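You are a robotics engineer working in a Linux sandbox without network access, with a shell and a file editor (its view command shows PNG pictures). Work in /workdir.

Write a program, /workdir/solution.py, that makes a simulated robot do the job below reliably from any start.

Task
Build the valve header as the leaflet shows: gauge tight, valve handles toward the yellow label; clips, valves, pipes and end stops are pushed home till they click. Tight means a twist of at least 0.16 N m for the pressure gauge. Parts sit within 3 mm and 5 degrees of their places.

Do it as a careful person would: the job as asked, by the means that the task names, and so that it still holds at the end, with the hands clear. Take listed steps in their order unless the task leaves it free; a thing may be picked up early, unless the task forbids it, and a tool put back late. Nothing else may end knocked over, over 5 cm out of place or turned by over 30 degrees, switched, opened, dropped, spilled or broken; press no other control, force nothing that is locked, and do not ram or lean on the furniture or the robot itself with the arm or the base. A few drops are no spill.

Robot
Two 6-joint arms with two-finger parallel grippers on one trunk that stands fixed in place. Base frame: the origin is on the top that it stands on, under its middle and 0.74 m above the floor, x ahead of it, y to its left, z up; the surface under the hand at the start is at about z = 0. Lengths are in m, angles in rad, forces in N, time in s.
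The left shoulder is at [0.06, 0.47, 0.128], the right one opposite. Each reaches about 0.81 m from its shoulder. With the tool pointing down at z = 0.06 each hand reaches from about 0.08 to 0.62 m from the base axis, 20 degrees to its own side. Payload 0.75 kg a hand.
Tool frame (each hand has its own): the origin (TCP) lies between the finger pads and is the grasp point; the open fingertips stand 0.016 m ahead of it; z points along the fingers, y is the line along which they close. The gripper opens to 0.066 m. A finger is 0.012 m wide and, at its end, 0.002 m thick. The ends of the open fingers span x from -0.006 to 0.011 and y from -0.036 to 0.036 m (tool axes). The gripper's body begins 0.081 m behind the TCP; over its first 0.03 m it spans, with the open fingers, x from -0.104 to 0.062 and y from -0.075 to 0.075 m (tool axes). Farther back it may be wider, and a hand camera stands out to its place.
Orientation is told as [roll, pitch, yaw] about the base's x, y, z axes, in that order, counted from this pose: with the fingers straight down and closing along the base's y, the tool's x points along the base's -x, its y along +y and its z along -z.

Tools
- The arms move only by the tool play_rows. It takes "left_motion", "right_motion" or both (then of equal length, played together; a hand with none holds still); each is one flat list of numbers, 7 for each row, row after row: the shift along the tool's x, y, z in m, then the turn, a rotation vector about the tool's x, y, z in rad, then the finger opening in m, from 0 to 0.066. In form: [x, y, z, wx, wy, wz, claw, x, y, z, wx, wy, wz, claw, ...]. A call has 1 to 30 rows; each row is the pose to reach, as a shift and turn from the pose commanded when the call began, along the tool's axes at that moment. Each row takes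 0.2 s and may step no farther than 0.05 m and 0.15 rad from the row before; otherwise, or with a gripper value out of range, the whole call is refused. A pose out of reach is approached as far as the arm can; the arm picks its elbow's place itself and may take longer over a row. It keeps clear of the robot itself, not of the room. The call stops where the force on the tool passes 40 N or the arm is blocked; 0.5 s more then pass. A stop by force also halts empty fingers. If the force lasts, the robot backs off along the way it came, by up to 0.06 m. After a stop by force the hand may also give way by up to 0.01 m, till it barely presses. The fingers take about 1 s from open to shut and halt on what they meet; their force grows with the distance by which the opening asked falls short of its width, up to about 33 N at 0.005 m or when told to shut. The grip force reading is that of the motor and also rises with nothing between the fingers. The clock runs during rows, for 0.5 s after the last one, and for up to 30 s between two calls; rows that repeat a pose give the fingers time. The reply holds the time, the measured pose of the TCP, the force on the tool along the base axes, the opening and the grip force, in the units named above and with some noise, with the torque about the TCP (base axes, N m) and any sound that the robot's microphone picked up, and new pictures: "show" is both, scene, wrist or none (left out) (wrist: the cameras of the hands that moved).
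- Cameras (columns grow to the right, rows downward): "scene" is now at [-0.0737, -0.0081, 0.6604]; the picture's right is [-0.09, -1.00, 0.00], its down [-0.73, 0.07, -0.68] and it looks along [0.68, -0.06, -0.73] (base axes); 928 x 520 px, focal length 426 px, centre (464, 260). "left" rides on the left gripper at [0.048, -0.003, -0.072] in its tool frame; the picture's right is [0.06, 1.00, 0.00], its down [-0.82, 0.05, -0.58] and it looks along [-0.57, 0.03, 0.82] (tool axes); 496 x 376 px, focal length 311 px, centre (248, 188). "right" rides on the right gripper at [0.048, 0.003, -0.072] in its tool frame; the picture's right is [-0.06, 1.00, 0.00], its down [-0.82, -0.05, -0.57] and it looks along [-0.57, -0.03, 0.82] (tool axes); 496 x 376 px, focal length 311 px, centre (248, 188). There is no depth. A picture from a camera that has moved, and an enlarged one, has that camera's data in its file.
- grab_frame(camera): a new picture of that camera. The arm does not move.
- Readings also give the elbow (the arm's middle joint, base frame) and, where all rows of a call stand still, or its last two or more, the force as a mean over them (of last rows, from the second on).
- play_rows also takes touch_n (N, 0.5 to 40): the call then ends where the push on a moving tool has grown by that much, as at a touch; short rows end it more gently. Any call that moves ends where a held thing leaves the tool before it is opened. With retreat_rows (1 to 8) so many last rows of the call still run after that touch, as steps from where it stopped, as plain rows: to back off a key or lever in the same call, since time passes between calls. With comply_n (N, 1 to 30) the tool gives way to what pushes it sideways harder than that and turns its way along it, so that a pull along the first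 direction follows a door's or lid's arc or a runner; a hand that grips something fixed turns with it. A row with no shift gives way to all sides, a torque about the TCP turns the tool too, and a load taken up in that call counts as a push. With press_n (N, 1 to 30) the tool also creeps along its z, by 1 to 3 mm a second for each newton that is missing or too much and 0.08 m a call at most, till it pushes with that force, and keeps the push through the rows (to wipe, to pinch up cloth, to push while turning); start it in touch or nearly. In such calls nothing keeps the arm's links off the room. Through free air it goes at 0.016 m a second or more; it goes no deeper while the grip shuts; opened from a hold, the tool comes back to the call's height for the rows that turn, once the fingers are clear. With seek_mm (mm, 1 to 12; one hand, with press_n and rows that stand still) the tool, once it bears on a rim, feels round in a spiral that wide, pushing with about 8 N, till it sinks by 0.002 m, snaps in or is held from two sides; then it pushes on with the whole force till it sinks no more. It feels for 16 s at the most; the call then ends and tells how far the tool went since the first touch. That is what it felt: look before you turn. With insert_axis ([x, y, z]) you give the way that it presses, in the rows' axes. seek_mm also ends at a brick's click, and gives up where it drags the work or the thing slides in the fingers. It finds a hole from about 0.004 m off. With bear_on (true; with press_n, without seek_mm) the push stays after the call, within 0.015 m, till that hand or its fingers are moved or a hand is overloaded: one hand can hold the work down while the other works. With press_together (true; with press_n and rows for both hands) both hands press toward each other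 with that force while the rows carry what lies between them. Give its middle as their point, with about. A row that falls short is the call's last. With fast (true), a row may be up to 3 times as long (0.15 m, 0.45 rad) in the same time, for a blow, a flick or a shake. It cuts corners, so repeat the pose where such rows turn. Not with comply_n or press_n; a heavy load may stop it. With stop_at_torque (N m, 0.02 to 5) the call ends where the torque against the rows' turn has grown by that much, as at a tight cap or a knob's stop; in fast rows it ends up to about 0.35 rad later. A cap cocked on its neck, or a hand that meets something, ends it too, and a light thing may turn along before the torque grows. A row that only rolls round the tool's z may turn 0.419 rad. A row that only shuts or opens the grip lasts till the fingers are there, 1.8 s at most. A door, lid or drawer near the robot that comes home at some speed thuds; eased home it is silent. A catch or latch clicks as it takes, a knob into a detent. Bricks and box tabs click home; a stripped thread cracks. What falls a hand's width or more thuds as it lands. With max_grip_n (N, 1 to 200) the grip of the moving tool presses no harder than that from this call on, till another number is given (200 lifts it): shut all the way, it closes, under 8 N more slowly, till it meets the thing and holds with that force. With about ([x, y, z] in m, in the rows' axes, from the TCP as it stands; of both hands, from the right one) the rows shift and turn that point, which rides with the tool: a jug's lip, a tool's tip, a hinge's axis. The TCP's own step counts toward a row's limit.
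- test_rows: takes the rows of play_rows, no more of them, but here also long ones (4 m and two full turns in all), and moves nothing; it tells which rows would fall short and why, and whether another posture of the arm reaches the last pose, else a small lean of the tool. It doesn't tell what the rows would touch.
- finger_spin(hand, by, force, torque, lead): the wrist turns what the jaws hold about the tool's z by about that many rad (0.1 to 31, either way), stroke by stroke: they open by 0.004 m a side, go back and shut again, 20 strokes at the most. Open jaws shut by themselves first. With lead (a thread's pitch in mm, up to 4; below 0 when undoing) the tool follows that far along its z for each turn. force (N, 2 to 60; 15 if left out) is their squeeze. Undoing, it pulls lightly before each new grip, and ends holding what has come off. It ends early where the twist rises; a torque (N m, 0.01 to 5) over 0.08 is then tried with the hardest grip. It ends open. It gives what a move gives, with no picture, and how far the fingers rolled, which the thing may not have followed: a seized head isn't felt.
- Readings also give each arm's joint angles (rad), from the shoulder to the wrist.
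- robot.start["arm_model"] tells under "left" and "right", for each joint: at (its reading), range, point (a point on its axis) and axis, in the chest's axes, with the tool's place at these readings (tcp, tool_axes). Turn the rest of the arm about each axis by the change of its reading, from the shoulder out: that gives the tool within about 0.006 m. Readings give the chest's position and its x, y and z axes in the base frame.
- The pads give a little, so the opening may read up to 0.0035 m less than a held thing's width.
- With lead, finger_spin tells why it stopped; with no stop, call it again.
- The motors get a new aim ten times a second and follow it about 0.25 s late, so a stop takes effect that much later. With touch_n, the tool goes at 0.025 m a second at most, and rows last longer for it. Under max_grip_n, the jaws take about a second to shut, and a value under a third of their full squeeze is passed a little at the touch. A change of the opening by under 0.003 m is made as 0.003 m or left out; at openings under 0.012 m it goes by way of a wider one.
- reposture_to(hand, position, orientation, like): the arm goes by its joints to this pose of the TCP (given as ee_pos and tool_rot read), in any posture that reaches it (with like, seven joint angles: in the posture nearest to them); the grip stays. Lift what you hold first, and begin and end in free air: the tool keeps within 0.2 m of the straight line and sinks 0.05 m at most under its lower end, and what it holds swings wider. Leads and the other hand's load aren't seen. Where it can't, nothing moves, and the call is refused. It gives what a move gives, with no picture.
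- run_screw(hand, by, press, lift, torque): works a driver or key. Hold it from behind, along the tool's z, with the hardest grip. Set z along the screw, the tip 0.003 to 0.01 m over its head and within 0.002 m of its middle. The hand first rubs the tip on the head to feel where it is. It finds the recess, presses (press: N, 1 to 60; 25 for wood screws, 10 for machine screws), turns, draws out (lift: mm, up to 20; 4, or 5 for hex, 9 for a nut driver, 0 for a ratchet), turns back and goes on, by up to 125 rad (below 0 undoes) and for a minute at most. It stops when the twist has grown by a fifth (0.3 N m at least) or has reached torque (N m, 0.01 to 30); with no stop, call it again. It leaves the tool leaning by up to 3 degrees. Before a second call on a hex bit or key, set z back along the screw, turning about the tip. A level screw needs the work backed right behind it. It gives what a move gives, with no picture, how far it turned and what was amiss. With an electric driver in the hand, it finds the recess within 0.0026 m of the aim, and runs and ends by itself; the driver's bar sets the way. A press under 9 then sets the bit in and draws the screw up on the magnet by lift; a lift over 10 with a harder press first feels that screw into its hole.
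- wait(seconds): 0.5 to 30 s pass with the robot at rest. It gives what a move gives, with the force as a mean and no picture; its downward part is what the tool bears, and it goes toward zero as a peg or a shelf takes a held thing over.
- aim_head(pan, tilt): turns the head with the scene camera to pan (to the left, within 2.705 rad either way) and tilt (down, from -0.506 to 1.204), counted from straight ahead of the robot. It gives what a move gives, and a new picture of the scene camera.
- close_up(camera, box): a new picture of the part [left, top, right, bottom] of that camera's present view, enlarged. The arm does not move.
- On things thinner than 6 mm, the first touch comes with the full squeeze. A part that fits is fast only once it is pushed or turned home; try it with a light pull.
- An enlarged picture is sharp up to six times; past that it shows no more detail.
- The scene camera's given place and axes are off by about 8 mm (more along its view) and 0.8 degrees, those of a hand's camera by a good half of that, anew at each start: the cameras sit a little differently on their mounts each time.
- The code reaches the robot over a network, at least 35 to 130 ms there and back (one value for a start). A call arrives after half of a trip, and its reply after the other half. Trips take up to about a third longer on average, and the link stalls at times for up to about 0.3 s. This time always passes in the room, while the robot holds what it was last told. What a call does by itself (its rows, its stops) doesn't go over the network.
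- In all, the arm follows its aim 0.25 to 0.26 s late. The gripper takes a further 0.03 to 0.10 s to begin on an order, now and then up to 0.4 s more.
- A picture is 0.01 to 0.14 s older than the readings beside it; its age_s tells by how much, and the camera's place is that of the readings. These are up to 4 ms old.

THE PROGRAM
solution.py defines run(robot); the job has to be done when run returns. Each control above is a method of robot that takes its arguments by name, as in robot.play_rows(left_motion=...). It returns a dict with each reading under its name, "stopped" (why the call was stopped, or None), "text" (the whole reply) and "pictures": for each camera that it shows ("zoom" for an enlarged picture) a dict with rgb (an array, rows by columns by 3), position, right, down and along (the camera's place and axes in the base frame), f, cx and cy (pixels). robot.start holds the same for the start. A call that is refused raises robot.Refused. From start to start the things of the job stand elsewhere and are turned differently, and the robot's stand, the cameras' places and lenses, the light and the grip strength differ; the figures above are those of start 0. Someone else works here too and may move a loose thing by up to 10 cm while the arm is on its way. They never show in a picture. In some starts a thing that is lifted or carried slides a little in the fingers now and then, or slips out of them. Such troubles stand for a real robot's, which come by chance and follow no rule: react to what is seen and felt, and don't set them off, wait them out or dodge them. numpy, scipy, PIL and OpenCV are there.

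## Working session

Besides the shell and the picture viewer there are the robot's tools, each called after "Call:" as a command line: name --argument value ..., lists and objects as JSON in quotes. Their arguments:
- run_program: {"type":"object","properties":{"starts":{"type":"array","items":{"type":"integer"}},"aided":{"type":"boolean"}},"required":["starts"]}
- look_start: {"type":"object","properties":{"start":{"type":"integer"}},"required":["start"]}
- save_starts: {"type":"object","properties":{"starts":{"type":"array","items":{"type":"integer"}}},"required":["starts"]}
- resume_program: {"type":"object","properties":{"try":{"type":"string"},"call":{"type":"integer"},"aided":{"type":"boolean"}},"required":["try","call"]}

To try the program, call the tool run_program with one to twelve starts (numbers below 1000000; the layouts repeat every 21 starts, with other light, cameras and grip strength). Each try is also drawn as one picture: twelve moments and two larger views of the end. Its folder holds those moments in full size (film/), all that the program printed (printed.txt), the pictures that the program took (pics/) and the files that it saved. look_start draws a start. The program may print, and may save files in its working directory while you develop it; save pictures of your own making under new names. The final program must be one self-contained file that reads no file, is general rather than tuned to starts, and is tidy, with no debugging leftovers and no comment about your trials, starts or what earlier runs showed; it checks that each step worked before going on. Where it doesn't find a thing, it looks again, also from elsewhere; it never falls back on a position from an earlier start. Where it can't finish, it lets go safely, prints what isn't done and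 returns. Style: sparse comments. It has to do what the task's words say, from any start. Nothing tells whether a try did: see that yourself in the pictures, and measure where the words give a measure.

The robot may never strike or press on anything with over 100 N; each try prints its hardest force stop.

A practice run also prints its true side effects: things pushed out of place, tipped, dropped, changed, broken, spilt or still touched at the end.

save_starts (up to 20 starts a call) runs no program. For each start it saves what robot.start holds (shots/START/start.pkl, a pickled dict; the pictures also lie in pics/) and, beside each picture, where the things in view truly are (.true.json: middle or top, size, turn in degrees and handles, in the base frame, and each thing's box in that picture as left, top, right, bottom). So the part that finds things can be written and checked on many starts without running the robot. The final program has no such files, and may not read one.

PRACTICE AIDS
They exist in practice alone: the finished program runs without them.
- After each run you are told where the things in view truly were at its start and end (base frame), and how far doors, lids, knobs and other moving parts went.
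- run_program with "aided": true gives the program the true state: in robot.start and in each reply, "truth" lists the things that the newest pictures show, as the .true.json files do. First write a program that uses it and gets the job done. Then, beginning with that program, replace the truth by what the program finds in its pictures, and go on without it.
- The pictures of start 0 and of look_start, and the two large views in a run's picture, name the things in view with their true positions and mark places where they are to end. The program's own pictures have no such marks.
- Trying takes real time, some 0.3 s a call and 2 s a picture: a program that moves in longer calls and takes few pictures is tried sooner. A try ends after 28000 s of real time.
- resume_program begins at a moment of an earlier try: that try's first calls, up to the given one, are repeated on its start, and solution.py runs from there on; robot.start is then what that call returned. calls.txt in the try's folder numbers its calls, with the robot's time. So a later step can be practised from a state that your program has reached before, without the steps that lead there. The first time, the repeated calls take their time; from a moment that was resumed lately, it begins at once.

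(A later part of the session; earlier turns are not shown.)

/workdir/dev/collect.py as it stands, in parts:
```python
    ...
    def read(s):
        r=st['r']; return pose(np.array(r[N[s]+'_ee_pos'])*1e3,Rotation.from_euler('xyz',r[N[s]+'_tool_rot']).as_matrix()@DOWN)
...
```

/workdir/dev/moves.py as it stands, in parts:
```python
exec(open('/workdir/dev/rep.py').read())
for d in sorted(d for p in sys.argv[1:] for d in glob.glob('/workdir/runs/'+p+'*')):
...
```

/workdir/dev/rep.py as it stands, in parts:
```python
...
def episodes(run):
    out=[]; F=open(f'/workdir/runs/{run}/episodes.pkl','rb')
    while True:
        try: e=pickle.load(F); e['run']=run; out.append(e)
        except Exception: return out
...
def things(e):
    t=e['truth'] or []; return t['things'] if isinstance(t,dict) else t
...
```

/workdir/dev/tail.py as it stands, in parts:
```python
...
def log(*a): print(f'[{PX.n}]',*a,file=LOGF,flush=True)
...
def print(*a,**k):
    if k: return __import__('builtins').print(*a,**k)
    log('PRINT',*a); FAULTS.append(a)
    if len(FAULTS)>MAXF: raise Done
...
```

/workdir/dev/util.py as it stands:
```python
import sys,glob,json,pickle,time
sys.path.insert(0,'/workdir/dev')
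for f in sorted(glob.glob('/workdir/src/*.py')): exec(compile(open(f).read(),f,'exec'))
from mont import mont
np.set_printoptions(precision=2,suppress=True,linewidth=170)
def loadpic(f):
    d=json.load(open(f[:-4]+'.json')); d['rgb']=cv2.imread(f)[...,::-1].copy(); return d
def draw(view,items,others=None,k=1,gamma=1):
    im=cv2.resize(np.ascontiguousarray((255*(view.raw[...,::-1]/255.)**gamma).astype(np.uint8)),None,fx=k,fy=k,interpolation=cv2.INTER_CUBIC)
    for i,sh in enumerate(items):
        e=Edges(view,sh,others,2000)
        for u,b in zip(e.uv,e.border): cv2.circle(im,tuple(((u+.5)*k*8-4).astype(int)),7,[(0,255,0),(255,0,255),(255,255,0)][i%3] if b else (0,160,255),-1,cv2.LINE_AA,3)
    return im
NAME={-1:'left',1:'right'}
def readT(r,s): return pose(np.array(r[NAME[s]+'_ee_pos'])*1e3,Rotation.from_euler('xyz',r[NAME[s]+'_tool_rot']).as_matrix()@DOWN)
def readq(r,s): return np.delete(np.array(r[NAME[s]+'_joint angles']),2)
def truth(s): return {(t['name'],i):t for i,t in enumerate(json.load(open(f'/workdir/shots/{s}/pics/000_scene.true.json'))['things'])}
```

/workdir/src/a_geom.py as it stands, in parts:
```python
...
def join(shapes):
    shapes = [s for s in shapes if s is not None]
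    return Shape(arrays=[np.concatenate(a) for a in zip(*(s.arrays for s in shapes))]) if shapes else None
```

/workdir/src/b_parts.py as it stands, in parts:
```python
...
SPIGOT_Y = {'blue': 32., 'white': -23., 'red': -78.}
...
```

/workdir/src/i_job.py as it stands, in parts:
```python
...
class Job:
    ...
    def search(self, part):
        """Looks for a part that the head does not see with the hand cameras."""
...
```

Call:
run_program --starts '[44,45,46,47,50,51,52,53]' --aided true

```text
start 44: the program ran to its end; ended at 1171 s after 626 calls; force stops 0; side effects: none; picture: runs/040_start44/film.png
truly, at the start (base frame, m): brass header middle [0.575, 0.041, 0.039], turned 90.0 degrees; saddle clip middle [0.496, -0.232, 0.024], turned 131.0 degrees; saddle clip middle [0.64, 0.295, 0.016], turned 89.0 degrees; pressure gauge middle [0.354, 0.359, 0.025], turned 148.0 degrees; red push-fit valve middle [0.527, -0.185, 0.045], turned 90.0 degrees; white push-fit valve middle [0.472, -0.169, 0.024], turned 178.0 degrees; blue push-fit valve middle [0.386, -0.212, 0.024], turned -52.0 degrees; red pipe length middle [0.52, 0.285, 0.057], turned 90.0 degrees; white pipe length middle [0.445, 0.285, 0.057], turned 90.0 degrees; blue pipe length middle [0.37, 0.285, 0.057], turned 90.0 degrees; red end stop middle [0.672, -0.035, 0.011], turned -67.0 degrees; white end stop middle [0.479, 0.416, 0.011], turned -64.0 degrees; blue end stop middle [0.391, -0.297, 0.025], turned 128.0 degrees; leaflet middle [0.186, 0.146, 0.133], turned 88.0 degrees; header mount middle [0.425, 0.05, 0.042], turned 90.0 degrees; valve header board middle [0.485, 0.05, 0.016], turned 90.0 degrees
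truly, at the end (base frame, m): brass header middle [0.426, 0.04, 0.066], turned 90.0 degrees; saddle clip middle [0.425, -0.076, 0.068], turned 90.0 degrees; saddle clip middle [0.426, 0.174, 0.068], turned -90.0 degrees; pressure gauge middle [0.426, 0.135, 0.107], turned 90.0 degrees; red push-fit valve middle [0.433, -0.029, 0.105], turned 91.0 degrees; white push-fit valve middle [0.433, 0.026, 0.105], turned 91.0 degrees; blue push-fit valve middle [0.433, 0.081, 0.105], turned 90.0 degrees; red pipe length middle [0.426, -0.029, 0.16], turned 119.0 degrees; white pipe length middle [0.426, 0.026, 0.16], turned 150.0 degrees; blue pipe length middle [0.426, 0.08, 0.16], turned -166.0 degrees; red end stop middle [0.426, -0.029, 0.198], turned -12.0 degrees; white end stop middle [0.426, 0.026, 0.198], turned -62.0 degrees; blue end stop middle [0.425, 0.08, 0.198], turned 128.0 degrees; scrap tray middle [0.3, 0.495, 0.013], turned 90.0 degrees

start 45: the program ran to its end; ended at 1308 s after 724 calls; force stops 0; side effects: none; picture: runs/040_start45/film.png
truly, at the start (base frame, m): brass header middle [0.602, -0.031, 0.039], turned -97.0 degrees; saddle clip middle [0.505, -0.343, 0.024], turned 177.0 degrees; saddle clip middle [0.552, 0.254, 0.024], turned 165.0 degrees; pressure gauge middle [0.58, 0.166, 0.025], turned -101.0 degrees; red push-fit valve middle [0.462, -0.308, 0.024], turned -64.0 degrees; white push-fit valve middle [0.594, -0.325, 0.024], turned 47.0 degrees; blue push-fit valve middle [0.306, -0.13, 0.019], turned 148.0 degrees; red pipe length middle [0.52, 0.185, 0.057], turned 90.0 degrees; white pipe length middle [0.445, 0.185, 0.057], turned 90.0 degrees; blue pipe length middle [0.37, 0.185, 0.057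], turned 90.0 degrees; red end stop middle [0.395, -0.444, 0.011], turned 89.0 degrees; white end stop middle [0.528, 0.355, 0.011], turned -92.0 degrees; blue end stop middle [0.665, -0.264, 0.012], turned 93.0 degrees; leaflet middle [0.176, -0.058, 0.133], turned 87.0 degrees; header mount middle [0.425, -0.05, 0.042], turned 90.0 degrees; valve header board middle [0.485, -0.05, 0.016], turned 90.0 degrees
truly, at the end (base frame, m): brass header middle [0.424, -0.058, 0.066], turned 90.0 degrees; saddle clip middle [0.424, -0.174, 0.068], turned -90.0 degrees; saddle clip middle [0.424, 0.076, 0.068], turned -90.0 degrees; pressure gauge middle [0.424, 0.037, 0.107], turned 90.0 degrees; red push-fit valve middle [0.431, -0.127, 0.105], turned 87.0 degrees; white push-fit valve middle [0.431, -0.072, 0.105], turned 92.0 degrees; blue push-fit valve middle [0.431, -0.017, 0.105], turned 90.0 degrees; red pipe length middle [0.424, -0.127, 0.16], turned 150.0 degrees; white pipe length middle [0.424, -0.072, 0.16], turned 15.0 degrees; blue pipe length middle [0.424, -0.017, 0.16], turned 150.0 degrees; red end stop middle [0.424, -0.127, 0.198], turned 178.0 degrees; white end stop middle [0.424, -0.073, 0.198], turned -62.0 degrees; blue end stop middle [0.424, -0.017, 0.198], turned 30.0 degrees; scrap tray middle [0.3, 0.395, 0.013], turned 90.0 degrees

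start 46: the program ran to its end; ended at 1121 s after 642 calls; force stops 0; side effects: none; picture: runs/040_start46/film.png
truly, at the start (base frame, m): brass header middle [0.575, 0.041, 0.039], turned 90.0 degrees; saddle clip middle [0.639, -0.181, 0.016], turned -70.0 degrees; saddle clip middle [0.563, 0.321, 0.024], turned -178.0 degrees; pressure gauge middle [0.519, 0.201, 0.025], turned -136.0 degrees; red push-fit valve middle [0.632, -0.005, 0.024], turned -43.0 degrees; white push-fit valve middle [0.499, -0.244, 0.024], turned -42.0 degrees; blue push-fit valve middle [0.328, 0.11, 0.023], turned -179.0 degrees; red pipe length middle [0.52, 0.285, 0.057], turned 90.0 degrees; white pipe length middle [0.445, 0.285, 0.057], turned 90.0 degrees; blue pipe length middle [0.37, 0.285, 0.057], turned 90.0 degrees; red end stop middle [0.642, -0.252, 0.025], turned -25.0 degrees; white end stop middle [0.41, 0.282, 0.025], turned 90.0 degrees; blue end stop middle [0.497, -0.322, 0.012], turned 179.0 degrees; leaflet middle [0.167, 0.143, 0.133], turned 93.0 degrees; header mount middle [0.425, 0.05, 0.042], turned 90.0 degrees; scrap tray middle [0.3, 0.495, 0.013], turned 90.0 degrees
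truly, at the end (base frame, m): brass header middle [0.424, 0.04, 0.066], turned 90.0 degrees; saddle clip middle [0.425, -0.076, 0.068], turned -90.0 degrees; saddle clip middle [0.424, 0.174, 0.068], turned 90.0 degrees; pressure gauge middle [0.424, 0.135, 0.107], turned 91.0 degrees; red push-fit valve middle [0.431, -0.029, 0.105], turned 91.0 degrees; white push-fit valve middle [0.431, 0.026, 0.105], turned 90.0 degrees; blue push-fit valve middle [0.431, 0.081, 0.105], turned 90.0 degrees; red pipe length middle [0.424, -0.029, 0.16], turned 120.0 degrees; white pipe length middle [0.424, 0.026, 0.16], turned 149.0 degrees; blue pipe length middle [0.424, 0.081, 0.16], turned 168.0 degrees; red end stop middle [0.424, -0.029, 0.198], turned 6.0 degrees; white end stop middle [0.424, 0.026, 0.198], turned 45.0 degrees; blue end stop middle [0.424, 0.081, 0.198], turned 0.0 degrees; scrap tray middle [0.3, 0.495, 0.013], turned 90.0 degrees

start 47: the program ran to its end; ended at 1309 s after 704 calls; force stops 0; side effects: none; picture: runs/040_start47/film.png
truly, at the start (base frame, m): brass header middle [0.575, 0.041, 0.039], turned 90.0 degrees; saddle clip middle [0.502, -0.154, 0.024], turned -70.0 degrees; saddle clip middle [0.595, 0.316, 0.024], turned 104.0 degrees; pressure gauge middle [0.628, 0.165, 0.025], turned -95.0 degrees; red push-fit valve middle [0.528, -0.098, 0.024], turned -52.0 degrees; white push-fit valve middle [0.522, -0.226, 0.024], turned -173.0 degrees; blue push-fit valve middle [0.332, -0.124, 0.023], turned -179.0 degrees; red pipe length middle [0.52, 0.285, 0.057], turned 90.0 degrees; white pipe length middle [0.445, 0.285, 0.057], turned 90.0 degrees; blue pipe length middle [0.37, 0.285, 0.057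], turned 90.0 degrees; red end stop middle [0.39, -0.35, 0.011], turned 122.0 degrees; white end stop middle [0.491, 0.331, 0.025], turned 103.0 degrees; blue end stop middle [0.641, -0.268, 0.025], turned 21.0 degrees; leaflet middle [0.203, 0.12, 0.133], turned 90.0 degrees; header mount middle [0.425, 0.05, 0.042], turned 90.0 degrees; valve header board middle [0.485, 0.05, 0.016], turned 90.0 degrees
truly, at the end (base frame, m): brass header middle [0.425, 0.042, 0.066], turned 90.0 degrees; saddle clip middle [0.425, -0.075, 0.068], turned -90.0 degrees; saddle clip middle [0.425, 0.175, 0.068], turned 90.0 degrees; pressure gauge middle [0.425, 0.137, 0.107], turned 90.0 degrees; red push-fit valve middle [0.432, -0.027, 0.105], turned 91.0 degrees; white push-fit valve middle [0.432, 0.028, 0.105], turned 90.0 degrees; blue push-fit valve middle [0.432, 0.082, 0.105], turned 90.0 degrees; red pipe length middle [0.425, -0.027, 0.16], turned 118.0 degrees; white pipe length middle [0.425, 0.028, 0.16], turned 150.0 degrees; blue pipe length middle [0.425, 0.082, 0.16], turned -165.0 degrees; red end stop middle [0.425, -0.027, 0.198], turned 2.0 degrees; white end stop middle [0.425, 0.028, 0.198], turned -1.0 degrees; blue end stop middle [0.425, 0.082, 0.198], turned 50.0 degrees; scrap tray middle [0.3, 0.495, 0.013], turned 90.0 degrees

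start 50: the program ran to its end; ended at 2651 s after 1332 calls; force stops 0; side effects: manifold stop red is still touched; picture: runs/040_start50/film.png
truly, at the start (base frame, m): brass header middle [0.575, 0.041, 0.039], turned 90.0 degrees; saddle clip middle [0.594, -0.251, 0.024], turned 176.0 degrees; saddle clip middle [0.567, 0.255, 0.024], turned -136.0 degrees; pressure gauge middle [0.629, 0.338, 0.025], turned -42.0 degrees; red push-fit valve middle [0.465, -0.234, 0.024], turned -92.0 degrees; white push-fit valve middle [0.625, -0.164, 0.024], turned -180.0 degrees; blue push-fit valve middle [0.332, -0.026, 0.024], turned 78.0 degrees; red pipe length middle [0.52, 0.285, 0.057], turned 90.0 degrees; white pipe length middle [0.445, 0.285, 0.057], turned 90.0 degrees; blue pipe length middle [0.37, 0.285, 0.057], turned 90.0 degrees; red end stop middle [0.521, -0.336, 0.011], turned -3.0 degrees; white end stop middle [0.391, 0.392, 0.025], turned -123.0 degrees; blue end stop middle [0.609, -0.312, 0.011], turned -119.0 degrees; leaflet middle [0.172, 0.031, 0.133], turned 90.0 degrees; header mount middle [0.425, 0.05, 0.042], turned 90.0 degrees; valve header board middle [0.485, 0.05, 0.016], turned 90.0 degrees
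truly, at the end (base frame, m): brass header middle [0.427, 0.043, 0.066], turned 90.0 degrees; saddle clip middle [0.427, -0.073, 0.068], turned -89.0 degrees; saddle clip middle [0.426, 0.177, 0.068], turned -90.0 degrees; pressure gauge middle [0.426, 0.138, 0.107], turned 90.0 degrees; red push-fit valve middle [0.435, -0.024, 0.105], turned 88.0 degrees; white push-fit valve middle [0.434, 0.03, 0.105], turned 90.0 degrees; blue push-fit valve middle [0.434, 0.085, 0.105], turned 93.0 degrees; red pipe length middle [0.429, -0.021, 0.161], turned 116.0 degrees; white pipe length middle [0.427, 0.029, 0.16], turned 151.0 degrees; blue pipe length middle [0.427, 0.084, 0.16], turned -165.0 degrees; red end stop middle [0.428, -0.025, 0.226], turned 150.0 degrees; white end stop middle [0.391, 0.393, 0.025], turned -123.0 degrees; blue end stop middle [0.609, -0.312, 0.011], turned -119.0 degrees; header mount middle [0.426, 0.052, 0.042], turned 90.0 degrees; valve header board middle [0.485, 0.051, 0.016], turned 90.0 degrees; scrap tray middle [0.3, 0.495, 0.013], turned 90.0 degrees
(part); save(job,name)
    ~~~~~~~~~~~^^^^^^
  File "solution.py", line 2199, in install
    raise Trouble(f'the {part.name} could not be fitted')
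<run_path>.Trouble: the red stop could not be fitted

start 51: the program ran to its end; ended at 1381 s after 774 calls; force stops 0; side effects: none; picture: runs/040_start51/film.png
truly, at the start (base frame, m): brass header middle [0.575, 0.041, 0.039], turned 90.0 degrees; saddle clip middle [0.629, -0.025, 0.024], turned 75.0 degrees; saddle clip middle [0.52, 0.179, 0.024], turned -150.0 degrees; pressure gauge middle [0.57, 0.3, 0.025], turned 107.0 degrees; red push-fit valve middle [0.621, -0.248, 0.024], turned -136.0 degrees; white push-fit valve middle [0.466, -0.235, 0.024], turned -63.0 degrees; blue push-fit valve middle [0.364, -0.211, 0.024], turned 75.0 degrees; red pipe length middle [0.52, 0.285, 0.057], turned 90.0 degrees; white pipe length middle [0.445, 0.285, 0.057], turned 90.0 degrees; blue pipe length middle [0.37, 0.285, 0.057], turned 90.0 degrees; red end stop middle [0.677, -0.085, 0.011], turned 165.0 degrees; white end stop middle [0.497, 0.422, 0.011], turned -18.0 degrees; blue end stop middle [0.487, -0.314, 0.011], turned -172.0 degrees; leaflet middle [0.175, 0.009, 0.133], turned 89.0 degrees; header mount middle [0.425, 0.05, 0.042], turned 90.0 degrees; valve header board middle [0.485, 0.05, 0.016], turned 90.0 degrees
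truly, at the end (base frame, m): brass header middle [0.426, 0.039, 0.066], turned 90.0 degrees; saddle clip middle [0.425, -0.076, 0.068], turned -90.0 degrees; saddle clip middle [0.426, 0.174, 0.068], turned -90.0 degrees; pressure gauge middle [0.426, 0.134, 0.107], turned 90.0 degrees; red push-fit valve middle [0.433, -0.029, 0.105], turned 91.0 degrees; white push-fit valve middle [0.433, 0.025, 0.105], turned 90.0 degrees; blue push-fit valve middle [0.433, 0.08, 0.105], turned 90.0 degrees; red pipe length middle [0.426, -0.03, 0.16], turned 75.0 degrees; white pipe length middle [0.426, 0.025, 0.16], turned 150.0 degrees; blue pipe length middle [0.425, 0.079, 0.16], turned -165.0 degrees; red end stop middle [0.426, -0.03, 0.198], turned 165.0 degrees; white end stop middle [0.426, 0.025, 0.198], turned 29.0 degrees; blue end stop middle [0.425, 0.079, 0.198], turned 175.0 degrees; scrap tray middle [0.3, 0.495, 0.013], turned 90.0 degrees

start 52: the program ran to its end; ended at 1576 s after 906 calls; force stops 0; side effects: none; picture: runs/040_start52/film.png
truly, at the start (base frame, m): brass header middle [0.629, -0.014, 0.039], turned -99.0 degrees; saddle clip middle [0.452, -0.242, 0.024], turned -57.0 degrees; saddle clip middle [0.599, 0.246, 0.024], turned 175.0 degrees; pressure gauge middle [0.585, 0.19, 0.025], turned -117.0 degrees; red push-fit valve middle [0.387, -0.255, 0.024], turned -75.0 degrees; white push-fit valve middle [0.561, -0.248, 0.024], turned 127.0 degrees; blue push-fit valve middle [0.331, -0.124, 0.024], turned 80.0 degrees; red pipe length middle [0.52, 0.285, 0.057], turned 90.0 degrees; white pipe length middle [0.445, 0.285, 0.057], turned 90.0 degrees; blue pipe length middle [0.37, 0.285, 0.057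], turned 90.0 degrees; red end stop middle [0.445, -0.313, 0.011], turned -26.0 degrees; white end stop middle [0.53, 0.378, 0.025], turned -107.0 degrees; blue end stop middle [0.253, -0.349, 0.012], turned -41.0 degrees; leaflet middle [0.173, 0.05, 0.133], turned 93.0 degrees; header mount middle [0.425, 0.05, 0.042], turned 90.0 degrees; valve header board middle [0.485, 0.05, 0.016], turned 90.0 degrees
truly, at the end (base frame, m): brass header middle [0.426, 0.043, 0.066], turned 90.0 degrees; saddle clip middle [0.425, -0.074, 0.068], turned -90.0 degrees; saddle clip middle [0.427, 0.176, 0.068], turned 90.0 degrees; pressure gauge middle [0.426, 0.138, 0.107], turned 92.0 degrees; red push-fit valve middle [0.433, -0.027, 0.105], turned 89.0 degrees; white push-fit valve middle [0.433, 0.028, 0.105], turned 88.0 degrees; blue push-fit valve middle [0.433, 0.084, 0.105], turned 89.0 degrees; red pipe length middle [0.426, -0.026, 0.16], turned 121.0 degrees; white pipe length middle [0.426, 0.029, 0.16], turned 150.0 degrees; blue pipe length middle [0.426, 0.084, 0.16], turned -175.0 degrees; red end stop middle [0.426, -0.026, 0.198], turned -27.0 degrees; white end stop middle [0.426, 0.029, 0.198], turned -166.0 degrees; blue end stop middle [0.426, 0.084, 0.198], turned -146.0 degrees; scrap tray middle [0.3, 0.495, 0.013], turned 90.0 degrees

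start 53: the program ran to its end; ended at 1236 s after 677 calls; force stops 0; side effects: none; picture: runs/040_start53/film.png
truly, at the start (base frame, m): brass header middle [0.575, 0.041, 0.039], turned 90.0 degrees; saddle clip middle [0.628, -0.052, 0.024], turned -66.0 degrees; saddle clip middle [0.621, 0.339, 0.024], turned -77.0 degrees; pressure gauge middle [0.538, 0.333, 0.025], turned 28.0 degrees; red push-fit valve middle [0.602, -0.174, 0.024], turned 118.0 degrees; white push-fit valve middle [0.48, -0.161, 0.024], turned 126.0 degrees; blue push-fit valve middle [0.328, -0.076, 0.024], turned -155.0 degrees; red pipe length middle [0.52, 0.285, 0.057], turned 90.0 degrees; white pipe length middle [0.445, 0.285, 0.057], turned 90.0 degrees; blue pipe length middle [0.37, 0.285, 0.057], turned 90.0 degrees; red end stop middle [0.611, -0.265, 0.025], turned 134.0 degrees; white end stop middle [0.512, 0.412, 0.011], turned -117.0 degrees; blue end stop middle [0.301, -0.275, 0.011], turned 138.0 degrees; leaflet middle [0.172, 0.04, 0.133], turned 90.0 degrees; header mount middle [0.425, 0.05, 0.042], turned 90.0 degrees; valve header board middle [0.485, 0.05, 0.016], turned 90.0 degrees
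truly, at the end (base frame, m): brass header middle [0.426, 0.041, 0.066], turned 90.0 degrees; saddle clip middle [0.425, -0.075, 0.068], turned 91.0 degrees; saddle clip middle [0.427, 0.175, 0.068], turned -90.0 degrees; pressure gauge middle [0.427, 0.136, 0.107], turned 87.0 degrees; red push-fit valve middle [0.433, -0.028, 0.105], turned 91.0 degrees; white push-fit valve middle [0.433, 0.027, 0.105], turned 89.0 degrees; blue push-fit valve middle [0.433, 0.082, 0.105], turned 91.0 degrees; red pipe length middle [0.426, -0.028, 0.16], turned 118.0 degrees; white pipe length middle [0.426, 0.027, 0.16], turned 151.0 degrees; blue pipe length middle [0.427, 0.082, 0.16], turned -166.0 degrees; red end stop middle [0.426, -0.028, 0.198], turned 179.0 degrees; white end stop middle [0.426, 0.027, 0.198], turned -100.0 degrees; blue end stop middle [0.427, 0.082, 0.198], turned -148.0 degrees; scrap tray middle [0.3, 0.495, 0.013], turned 90.0 degrees
```

```bash
cd /workdir; cat > dev/F <<'E'
#!/bin/bash
for d in /workdir/runs/$1*/; do echo "== $(basename $d) $(grep END $d/log.txt)"; grep -E 'PRINT|DONE|   !|NOTE seated .* (False|None) |NOTE feel .* False|Error' $d/log.txt | grep -v "heard: snap\|went since" | cut -c1-${W:-130} | tail -${2:-14}; echo -n "taps: "; grep 'NOTE feel' $d/log.txt | awk '{n=$4; if(NF>6) n=substr($4,1,1) substr($5,1,1); printf "%s%s%s ", substr(n,1,2), $NF, ($(NF-1)=="False")?"!":""}'; echo; done
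E
chmod +x dev/F; dev/F 040
```

```text
== 040_start44 [626] END t=1171 real=1740 robot=1447
[132] NOTE feel second clip False 9
[146] NOTE feel second clip False 9
taps: he2 fc1 sc9! sc9! sc7 ga3 bv2 wv5 rv1 rp1 wp1 bp1 rs1 ws2 bs6 
== 040_start45 [724] END t=1308 real=1757 robot=1412
[511] PRINT white pipe: the white pipe is not to be seen
[518] PRINT white pipe: the white pipe is not to be seen
[585] NOTE feel blue pipe False 9
taps: he1 fc2 sc1 ga1 bv1 wv1 rv1 rp1 wp1 bp9! bp1 rs1 ws4 bs1 
== 040_start46 [642] END t=1121 real=1631 robot=1355
[75] PRINT first clip: the fingers do not get round the first clip
[542] PRINT red stop: the red stop does not lie as thought
taps: he3 fc2 sc6 ga7 bv5 wv2 rv2 rp2 wp2 bp2 rs1 ws3 bs1 
== 040_start47 [704] END t=1308 real=1915 robot=1558
[122] NOTE feel second clip False 9
[675] NOTE feel blue stop False 9
taps: he1 fc1 sc9! sc8 ga1 bv2 wv2 rv1 rp1 wp1 bp1 rs1 ws2 bs9! bs9 
== 040_start50 [1332] END t=2651 real=4346 robot=3803
[1091] NOTE feel red stop False 9
[1093] PRINT red stop: it does not go in
[1133] NOTE feel red stop False 9
[1150] NOTE feel red stop False 9
[1170] NOTE feel red stop False 9
[1172] PRINT red stop: it does not go in
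[1214] NOTE feel red stop False 9
[1234] NOTE feel red stop False 9
[1254] NOTE feel red stop False 9
[1256] PRINT red stop: it does not go in
[1296] NOTE feel red stop False 9
[1313] NOTE feel red stop False 9
[1330] NOTE feel red stop False 9
[1332] PRINT red stop: it does not go in
taps: he4 fc5 sc4 ga1 bv2 wv1 rv3 rp1 wp1 bp1 rs9! rs9! rs9! rs9! rs9! rs9! rs9! rs9! rs9! rs9! rs9! rs9! rs9! rs9! rs9! rs9! rs9! rs9! rs9! rs9! rs9! rs9! rs9! rs9! rs9! rs9! rs9! rs9! rs9! rs9! 
== 040_start51 [774] END t=1380 real=1949 robot=1594
[34] PRINT header: the header does not lie as thought
[72] NOTE seated header None 0.39 0.15 [-0.1  1.5 -2. ][ 0.1 -0.1 -0. ] False
[72] PRINT header: it does not sit in its place
[119] PRINT first clip: out of reach
[225] NOTE feel second clip False 9
[490] NOTE feel white valve False 9
[727] PRINT blue stop: out of reach
taps: he1 he1 fc8 sc9! sc1 ga2 bv1 wv9! wv1 rv1 rp2 wp1 bp3 rs1 ws1 bs6 
== 040_start52 [906] END t=1576 real=2292 robot=1952
[123] PRINT header: it does not sit in its place
[182] NOTE feel first clip False 9
[281]    ! play_rows stopped in row 5 (left hand): the held thing left the tool; the commanded pose is now the measured one []
[281] PRINT gauge: it slipped out of the fingers
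[411]    ! play_rows stopped in row 6 (right hand): the held thing left the tool; the commanded pose is now the measured one []
[411] PRINT blue valve: it slipped out of the fingers
[468] NOTE feel blue valve False 9
[498]    ! play_rows stopped in row 6 (right hand): the held thing left the tool; the commanded pose is now the measured one []
[498] PRINT white valve: it slipped out of the fingers
[743] NOTE feel red stop False 9
[760] NOTE feel red stop False 9
[774] NOTE feel red stop False 9
[776] PRINT red stop: it does not go in
[816] NOTE feel red stop False 9
taps: he1 he1 he1 he1 fc9! fc6 sc3 ga1 bv9! bv1 wv1 rv1 rp2 wp1 bp1 rs9! rs9! rs9! rs9! rs6 ws2 bs1 
== 040_start53 [677] END t=1235 real=1765 robot=1457
[107] NOTE feel first clip False 9
[498] NOTE feel red pipe False 9
[659] NOTE feel blue stop False 9
taps: he1 fc9! fc9 sc2 ga1 bv2 wv3 rv1 rp9! rp1 wp1 bp1 rs1 ws1 bs9! bs1 
```

```bash
cd /workdir; grep -v "locate" runs/040_start50/log.txt | sed -n '/SAVED gauge/,$p' | grep -E "SAVED|plan|put|PRINT" | head -24 | cut -c1-150; grep -v locate runs/040_start50/log.txt | sed -n '/plan red stop/,$p' | head -48 | cut -c1-180
```

```text
[287] SAVED gauge 287 true[424. 137. 107.] 90.0 0 t=490 real=701 robot=620
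[287] plan blue valve left w 37.3 firm True cost 7.6 z [ 1.6 -0.8 -9.8] at [329.4 -40.8  26.1] 4s
[298]  put False [461.9 429.   12. ] z [ 0.1  1.3 -9.9] 4s
[307] plan blue valve left w 37.3 firm True cost 4.8 z [ 0.1 -6.1 -7.9] at [461.1 461.5  11.2] 0s
[318]  put True [427.5  69.9  74. ] z [ 2.1 -7.6 -6.1] 0s
[342] SAVED blue valve 342 true[431.  84. 105.] 93.0 2 t=583 real=818 robot=717
[342] plan white valve right w 62.0 firm False cost 20.1 z [ 4.9  0.  -8.7] at [ 626.9 -174.6   25.7] 4s
[353]  put False [ 567.8 -453.8   12. ] z [ 2.6  4.5 -8.5] 3s
[362] plan white valve right w 37.3 firm True cost 9.1 z [ 4.4 -2.5 -8.6] at [ 541.  -440.2   13.4] 3s
[373]  put False [ 538.3 -441.     0. ] z [ 6.3 -6.  -5. ] 3s
[382] plan white valve right w 37.3 firm True cost 0.6 z [-1.4  5.9 -8. ] at [ 541.3 -441.4   32. ] 0s
[392]  put True [426.8  14.9  74. ] z [ 1.8  5.8 -7.9] 0s
[409] SAVED white valve 409 true[430.  27. 105.] 90.0 1 t=715 real=961 robot=836
[409] plan red valve right w 37.3 firm True cost 9.2 z [ 4.7  0.2 -8.8] at [ 460.4 -236.8   26.8] 7s
[420]  put False [ 422. -380.    0.] z [-2.3  8.3 -5.1] 8s
[428] plan red valve right w 37.3 firm True cost 0.2 z [-1.  -3.6 -9.3] at [ 422.5 -379.7   31.9] 0s
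[438]  put True [426.  -40.1  74. ] z [ 1.1  3.7 -9.2] 0s
[461] SAVED red valve 461 true[431. -27. 105.] 92.0 0 t=806 real=1080 robot=930
[461] plan red pipe left w 16 firm True cost 0.7 z [-1.7 -6.1 -7.7] at [525.3 272.2  56.5] 4s
[472]  put True [426.  -40.1 117.5] z [ 1.4 -6.2 -7.7] 0s
[491] SAVED red pipe 491 true[424. -25. 160.] 120.0 1 t=856 real=1141 robot=976
[491] plan white pipe left w 16 firm True cost 0.3 z [-3.4 -3.3 -8.8] at [450.3 273.2  56.5] 5s
[501]  put True [426.8  14.9 117.5] z [ 1.2 -4.5 -8.8] 0s
[521] SAVED white pipe 521 true[424.  29. 160.] 150.0 0 t=908 real=1216 robot=1025
[553] plan red stop right w 24 firm True cost 0.9 z [ 1.4 -5.4 -8.3] at [ 517.4 -343.7   10.6] 0s
[556]   spot red stop False
[556] PRINT red stop: the red stop is not to be seen
[561]   inspect red stop 2 None (array([ 450.3, -370.9,   10.6]), array([-0., -0., 10.]))
[561] plan red stop right w 24 firm True cost 0.5 z [-1.4 -5.3 -8.3] at [ 450.3 -370.9   10.6] 0s
[564]   spot red stop [-0.9  0.9 -1.5][0.7 0.7 0.1]
[565]     slide [-1.  -1.   0.2][ 0.1 -0.3 -0.2] F [-2.9 -1.  -0.5] load 0.0
[567]   spot red stop [-0.4 -0.5  0.3][-0.2  0.1  0.1]
[568]     slide [-0.6 -0.1 -1.8][-0.2  0.2 -0.1] F [-0.5  0.3 -1.3] load 0.0
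[569]     jaws 0 -> 22.4 33.3
[570]     slide [-0.8 -0.2 -1.5][-0.   0.2  0.3] F [ 1.5  0.7 -1.3] load 0.1
[571]   grip 0.58 w22.4 [ 1.4 -0.1 -0.3][ 0.3 -0.   0.2] true[ 453. -365.   37.] -3.0 0
[571]  put True [426.  -40.1 187. ] z [ 4.9  2.6 -8.3] 0s
[573]   grip 0.66 w22.4 [-0.   0.2  0. ][-0.4  0.  -0.2] true[426. -29. 234.] 130.0 1
[575]     slide [-0.4  0.1 -1.3][-0.3 -0.   0.1] F [-1.9 -0.5 -0.9] load 0.1
[577]   held 0.70 off [ 0.1  0.8 -1.1] tilt [ 0.5 -1. ] yaw -0.9 dgrip [-0.  -0.5  0. ][1.1 0.  0.8] true[424. -27. 220.] 131.0 0
[578]     tap [0. 0.] -> [ 1.6  0.8 15.2] F [2.8 3.5 4. ]
[579]     tap [-0.9 -0.3] -> [ 0.4  0.7 15.2] F [4.5 7.6 6.5]
[580]     tap [-1.2 -1.4] -> [-0.2 -0.2 15.4] F [3.5 5.9 4.2]
[581]     tap [-0.5 -2.1] -> [ 1.3 -1.3 15.5] F [3.2 2.3 4.5]
[582]     tap [-2.5 -1.2] -> [-2.6  0.4 15.4] F [-1.  -0.4  2.7]
[583]     tap [-1.6 -2.3] -> [ 1.5 -2.1 15.8] F [4.9 6.2 6.9]
[584]     tap [-2.1 -2. ] -> [-0.9 -0.3 15.5] F [5.5 7.4 7.3]
[585]     tap [-2.   0.5] -> [-1.3  2.3 15.2] F [-2.1 -1.5  1.3]
[586]     tap [-1.8 -3. ] -> [-1.2 -5.  15.5] F [-3.5 -6.5  0.9]
[586] NOTE feel red stop False 9
[587]     slide [-0.5 -0.2 -1.4][-0.1  0.1  0. ] F [-1.  -1.3 -2. ] load 0.1
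[588]   grip 0.68 w22.4 [ 0.  -0.2 -0.1][ 0.5 -0.   0.2] true[422. -32. 225.] 131.0 1
[589]     slide [-0.5 -2.6  2.5][-0.2 -0.   0.1] F [-5.  -7.7 -3.7] load 0.1
[591]   held 0.71 off [ 0.3 -2.2  2.3] tilt [ 0.  -0.1] yaw -1.0 dgrip [-0.1 -0.1  0.2][0.1 0.  0.3] true[424. -30. 223.] 131.0 2
[592]     slide [ 1.7 -0.4  0.5][ 0.1  0.1 -0. ] F [-0.8  0.1 -1. ] load 0.1
[594]   held 0.62 off [ 2.2 -0.4  0.3] tilt [-1.1  1.8] yaw -1.1 dgrip [ 0.   0.8 -0.2][-1.9  0.  -1.2] true[426. -28. 221.] 131.0 2
[595]     slide [ 0.3  1.1 -2.5][-0.1 -0.   0.1] F [4.9 8.  2.8] load 0.1
[597]   held 0.64 off [ 0.7  2.2 -2.8] tilt [-0.  -0.1] yaw -0.9 dgrip [ 0.  -0.1  0.1][0.1 0.  0. ] true[424. -25. 218.] 131.0 0
[598]     tap [0. 0.] -> [ 1.6 -0.4 15.4] F [2.1 3.4 2.9]
[599]     tap [-0.9  0.2] -> [-0.1  2.1 15.5] F [5.1 8.9 7.4]
[600]     tap [-1.  -0.3] -> [ 0.2  1.  15.2] F [0.6 1.2 3.5]
[601]     tap [-1.2 -1.6] -> [ 0.  -3.1 15.6] F [-4.4 -6.2 -1.8]
[602]     tap [-1.4 -0.7] -> [-0.2  1.3 15.5] F [4.5 7.9 6. ]
[603]     tap [-1.5 -1.6] -> [-0.5 -0.8 15.3] F [0.6 1.4 3.6]
[604]     tap [-2.6 -0.8] -> [-2.4  1.5 15.7] F [1.2 1.8 3.2]
[605]     tap [-2.3 -1.7] -> [-0.5 -1.3 15.5] F [0.7 2.6 3.2]
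[606]     tap [-2.7 -0.9] -> [-1.7  0.4 15.6] F [1.2 1.8 3.8]
[606] NOTE feel red stop False 9
[607]     slide [ 0.6  0.2 -0.7][-0.1 -0.2  0.2] F [4.6 7.2 2.1] load 0.1
[608]   grip 0.63 w22.4 [ 0.   0.1 -0. ][-0.3  0.  -0.2] true[423. -26. 226.] 132.0 1
[609]     slide [ 0.3 -1.6  0.6][-0.1  0.  -0.3] F [-0.5  1.3 -1.3] load 0.1
[611]   held 0.61 off [ 0.6 -1.4  0.8] tilt [-0.5  0.8] yaw -1.1 dgrip [ 0.   0.3 -0. ][-0.8  0.  -0.6] true[424. -29. 222.] 131.0 0
```

```bash
cd /workdir; cat > /tmp/t6.py <<'E'
exec(open('/workdir/dev/rep.py').read())
for run in sys.argv[1:]:
    last={}; print(run); out=[]
    for e in episodes(run):
        th={t['name']:t for t in things(e)}
        if 'brass header' in th: H=np.array(th['brass header']['centre'])*1e3
        for n,t in th.items():
            c=np.array(t['centre'])*1e3
            col=n.split()[0]
            if col in SPIGOT_Y and c[2]>100 and ('valve' in n and abs(c[2]-105)<1.5 or 'pipe' in n and abs(c[2]-160)<1.5 or 'stop' in n and abs(c[2]-198)<1.5) and abs(c[1]-H[1]-9.3-SPIGOT_Y[col])<9:
                v=(int(round(c[0]-H[0]-7*('valve' in n))),int(round(c[1]-H[1]-9.3-SPIGOT_Y[col])),t['tilt'])
                k=n[0]+n.split()[-1][0].replace('l','p')
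                if k not in last or np.abs(np.subtract(v,last[k])).max()>1: out.append(f"{e['n']}:{k}{v}".replace(' ','')); last[k]=v
    print(' '.join(out))
E
python3 /tmp/t6.py 040_start{44,45,46,47,50,51,52,53}; ls runs/040_start50/ | grep -E "o05(77|91|97)"
```

```text
040_start44
358:bv(1,0,1) 412:wv(0,1,2) 442:rv(0,0,1) 468:rp(0,0,0) 493:wv(0,1,0) 493:wp(0,1,0) 519:bp(0,1,0) 565:rs(-1,0,0) 595:ws(0,1,0) 626:bp(0,-1,1) 626:bs(-1,-1,1)
040_start45
331:bv(0,0,0) 400:wv(1,0,1) 470:rv(0,-1,0) 505:rp(0,0,1) 557:wp(0,0,0) 606:bp(0,0,0) 638:rs(0,-1,0) 673:ws(1,-1,1) 724:bs(0,0,0)
040_start46
352:bv(0,0,1) 398:wv(0,1,1) 445:rv(0,2,3) 472:rv(1,0,0) 472:rp(1,0,0) 505:wp(0,1,0) 539:bp(0,0,0) 579:rs(1,0,0) 609:ws(0,0,0) 642:bs(0,0,0)
040_start47
312:bv(0,0,0) 383:wv(0,0,1) 449:rv(0,0,0) 481:rp(0,0,0) 507:wp(0,0,0) 539:bp(0,-1,0) 622:rs(0,0,0) 650:ws(0,0,0) 704:bs(0,-1,0)
040_start50
342:bv(0,1,2) 409:wv(-1,-1,1) 461:rv(0,0,0) 491:rp(0,1,1) 521:wp(0,0,0) 553:bp(0,1,1) 588:rv(1,0,2) 588:bv(0,0,0) 588:rp(2,2,2) 628:rp(3,4,3) 767:rv(1,1,4) 917:rp(1,6,4) 997:rp(2,4,3) 1053:rv(1,1,2) 1236:rv(1,2,4) 1256:rp(4,5,4) 1298:rp(2,4,3) 1332:wv(0,1,0)
040_start51
424:bv(0,0,0) 508:wv(0,-1,1) 562:rv(0,1,3) 592:rv(0,0,1) 592:rp(0,-1,1) 621:wp(0,1,1) 652:bp(0,0,0) 682:rs(1,1,0) 711:ws(1,0,1) 774:bs(-1,-1,1)
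040_start52
489:bv(0,0,1) 574:wv(0,-1,1) 627:rv(0,1,3) 660:rv(0,1,1) 660:rp(0,2,1) 692:wp(-1,0,0) 718:bp(0,0,0) 842:rv(0,-1,0) 842:rp(0,0,0) 842:rs(0,0,0) 874:ws(0,0,0) 906:bs(0,0,0)
040_start53
341:bv(1,0,1) 407:wv(0,0,0) 470:rv(0,0,0) 513:rp(0,0,0) 539:wp(0,0,0) 568:bp(0,0,0) 597:rs(0,0,0) 626:ws(0,0,0) 677:bs(1,0,0)
o0577_heldA0.jpg
o0577_heldB0.jpg
o0591_heldA0.jpg
o0591_heldB0.jpg
o0597_heldA0.jpg
o0597_heldB0.jpg
```

```bash
cd /workdir; cat > dev/taps.py <<'E'
import re,sys,glob
for d in sorted(sum((glob.glob(f'runs/{r}*') for r in sys.argv[2:]),[])):
    L=open(d+'/log.txt').read().splitlines(); taps=[]; print(d)
    for l in L:
        if '] plan ' in l: side=re.search(r' (left|right) ',l).group(1)[0]
        if '   held' in l: h=re.sub(r'\s+',' ',l[l.index('off'):l.index('dgrip')]+(l[l.index('true'):] if 'true' in l else '')); taps=[]
        if '    tap' in l: taps.append(','.join(re.findall(r'-?\d+\.\d*',l.split('->')[1].split('F')[0])))
        if 'NOTE feel' in l and sys.argv[1] in l: print(' ',l.split()[0],side,h,'=>',' '.join(taps),'OK' if 'True' in l else '')
E
python3 dev/taps.py clip 040 | cut -c1-260
```

```text
runs/040_start44
  [79] r off [ 0. -0.6 -1.1] tilt [ 0.7 -0.2] yaw 0.7 true[425. -76. 80.] 90.0 1 => -0.3,0.7,1.7 OK
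  [132] l off [-0.6 1. -0.7] tilt [ 0.6 -0. ] yaw 0.2 true[424. 175. 81.] -91.0 1 => -0.4,-0.5,7.8 0.4,0.1,7.9 0.2,1.5,8.1 0.7,-1.2,10.8 0.6,0.8,6.6 0.8,-1.6,8.1 0.6,2.2,8.1 0.,-3.4,8.1 0.,-1.2,7.8 
  [146] l off [-0.5 -0.7 -0.5] tilt [0. 0.] yaw 0.2 true[424. 173. 81.] -91.0 0 => 0.7,0.5,7.8 1.,-1.,10.8 0.6,-1.7,8.1 0.3,0.1,8. 0.2,2.7,8.1 0.6,0.7,6.9 -0.,1.4,8.1 0.1,-1.1,7.9 0.8,-2.1,8.1 
  [158] l off [-0.4 1. -1.7] tilt [ 0.5 -0.2] yaw 0.3 true[425. 174. 80.] -90.0 1 => 0.5,0.2,8. 0.,-1.2,7.7 0.8,1.,10.8 -0.1,0.3,7.8 0.1,2.4,7.8 0.1,-1.8,8. -0.1,1.5,1.7 OK
runs/040_start45
  [96] l off [-0.1 -0.3 -0.3] tilt [-0.3 0.2] yaw -0.4 true[425. 75. 80.] -90.0 1 => 0.8,-1.2,9.6 0.6,-0.6,3. OK
  [129] r off [ 0.3 -0.8 0.2] tilt [0.2 0.1] yaw 0.0 true[ 425. -176. 82.] -90.0 1 => -0.8,0.2,2. OK
runs/040_start46
  [123] r off [ 0.8 -1.8 -1.6] tilt [-0.2 -0.1] yaw 0.3 true[425. -78. 80.] -89.0 1 => -0.,-0.6,8.1 -0.7,0.4,1.4 OK
  [160] l off [-0.1 -0.7 0.7] tilt [0.2 0. ] yaw -0.2 true[425. 173. 82.] 90.0 1 => -0.1,0.2,7.7 0.,-2.2,7.8 0.1,-1.8,7.8 -0.6,0.9,7.7 -0.1,-0.2,7.8 -0.2,1.9,1.3 OK
runs/040_start47
  [86] r off [-0.3 0.8 -1.8] tilt [ 0.4 -0.4] yaw -0.8 true[425. -75. 80.] -90.0 1 => 0.1,0.,1.2 OK
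  [122] l off [ 0.4 -0.7 -0.9] tilt [-0.2 0.1] yaw -0.7 true[426. 175. 80.] 90.0 1 => -0.1,-0.3,9. 0.9,-0.4,12.9 0.1,0.7,9.3 -0.8,-0.3,9.5 -0.7,1.,9.5 1.4,-0.,12.9 -1.,-0.6,9.4 -1.,-0.2,9.3 0.8,0.5,12.4 
  [135] l off [-0.5 1.2 -1.5] tilt [ 0. -0.1] yaw -0.7 true[425. 176. 80.] 91.0 2 => 0.3,-0.6,8.2 0.,0.1,8. 0.4,0.9,8.1 0.5,-0.6,8.2 0.6,-1.2,10.7 0.4,1.8,7.8 0.6,-1.6,6.2 -0.2,-1.4,1.9 OK
runs/040_start50
  [107] l off [-0.2 0.2 -1. ] tilt [ 0. -0.1] yaw -0.8 true[426. 174. 81.] -90.0 0 => 0.2,-1.7,8. 0.2,-0.2,10.6 0.6,1.,10.8 0.,-0.8,8.1 -0.3,0.9,1.7 OK
  [138] r off [0.8 0.5 0.5] tilt [ 1. -0.2] yaw -1.5 true[426. -75. 81.] -90.0 4 => 1.5,1.5,15.1 -0.5,0.2,9.2 -3.3,-1.5,12. -0.,-0.6,2.3 OK
runs/040_start51
  [188] r off [ 0.4 -0.1 0.7] tilt [-0. -0.1] yaw -0.5 true[426. -76. 82.] -90.0 0 => -0.8,1.7,7.8 0.,0.1,11.4 -0.6,-1.5,8.1 -0.6,0.7,5.4 -0.5,-1.,7.9 -1.,0.1,7.9 -0.3,-2.,8. -0.8,1.1,1.4 OK
  [225] l off [ 0.7 -0.1 -1.5] tilt [-0.3 0.3] yaw -0.3 true[426. 175. 80.] -90.0 0 => 0.2,-0.8,8.7 -0.3,1.,8.7 0.3,-0.5,6.7 0.1,0.6,8.8 0.6,-2.3,8.8 0.3,2.6,8.7 -0.2,-2.5,8.7 -0.,2.7,8.5 0.3,-1.6,8.9 
  [231] l off [-1. -0.2 -1.6] tilt [-0.2 0.1] yaw -0.1 true[425. 175. 80.] -90.0 1 => 0.3,-0.,1.7 OK
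runs/040_start52
  [182] r off [-0.5 -0.6 0.8] tilt [0.6 0.1] yaw -0.2 true[425. -76. 81.] -90.0 0 => 0.2,3.2,10.1 0.4,1.4,9.9 0.1,0.1,8.8 0.5,-0.3,9.8 0.3,-0.2,9.6 -0.2,-0.9,9.5 -0.1,-0.6,9.1 -1.1,0.1,7.4 -0.9,-0.2,8.3 
  [193] r off [-0.4 -0.9 0.2] tilt [0.1 0.4] yaw 0.5 true[425. -76. 82.] -89.0 5 => -0.2,2.,8.3 -0.2,-0.1,6.5 -0.,0.5,6.5 0.3,-1.1,6.5 0.3,-1.4,6.6 0.3,1.2,2.1 OK
  [243] l off [ 0.3 0.2 -0.3] tilt [-0. -0.2] yaw -0.3 true[427. 176. 81.] 90.0 0 => -0.1,-1.7,9.5 2.5,0.8,11.8 -0.6,0.4,1.2 OK
runs/040_start53
  [107] r off [0.4 0.6 0.9] tilt [0.2 0.3] yaw 1.2 true[425. -75. 83.] 91.0 1 => -0.6,2.1,7.7 -0.3,-0.1,7.7 0.2,-1.,10.8 -0.1,2.5,7.7 -0.3,-0.1,7.8 -0.2,2.6,7.7 -0.1,-0.,7.7 -0.3,1.6,7.6 -0.1,-3.6,8. 
  [121] r off [ 0.5 0.2 -0.7] tilt [-0.8 0.1] yaw 0.0 true[426. -74. 81.] 91.0 0 => -0.1,1.2,8.2 -0.1,-1.2,8.5 0.1,-0.4,7.5 -0.1,0.1,7.4 0.1,2.8,8.3 0.3,-2.3,8.1 0.1,2.7,8.2 0.5,-0.8,8.1 -0.3,0.5,1.7 OK
  [148] l off [-0.3 -0.2 -1.4] tilt [0.6 0.1] yaw 1.4 true[425. 176. 79.] -89.0 2 => 0.1,-0.5,8.7 0.1,0.1,2.9 OK
```

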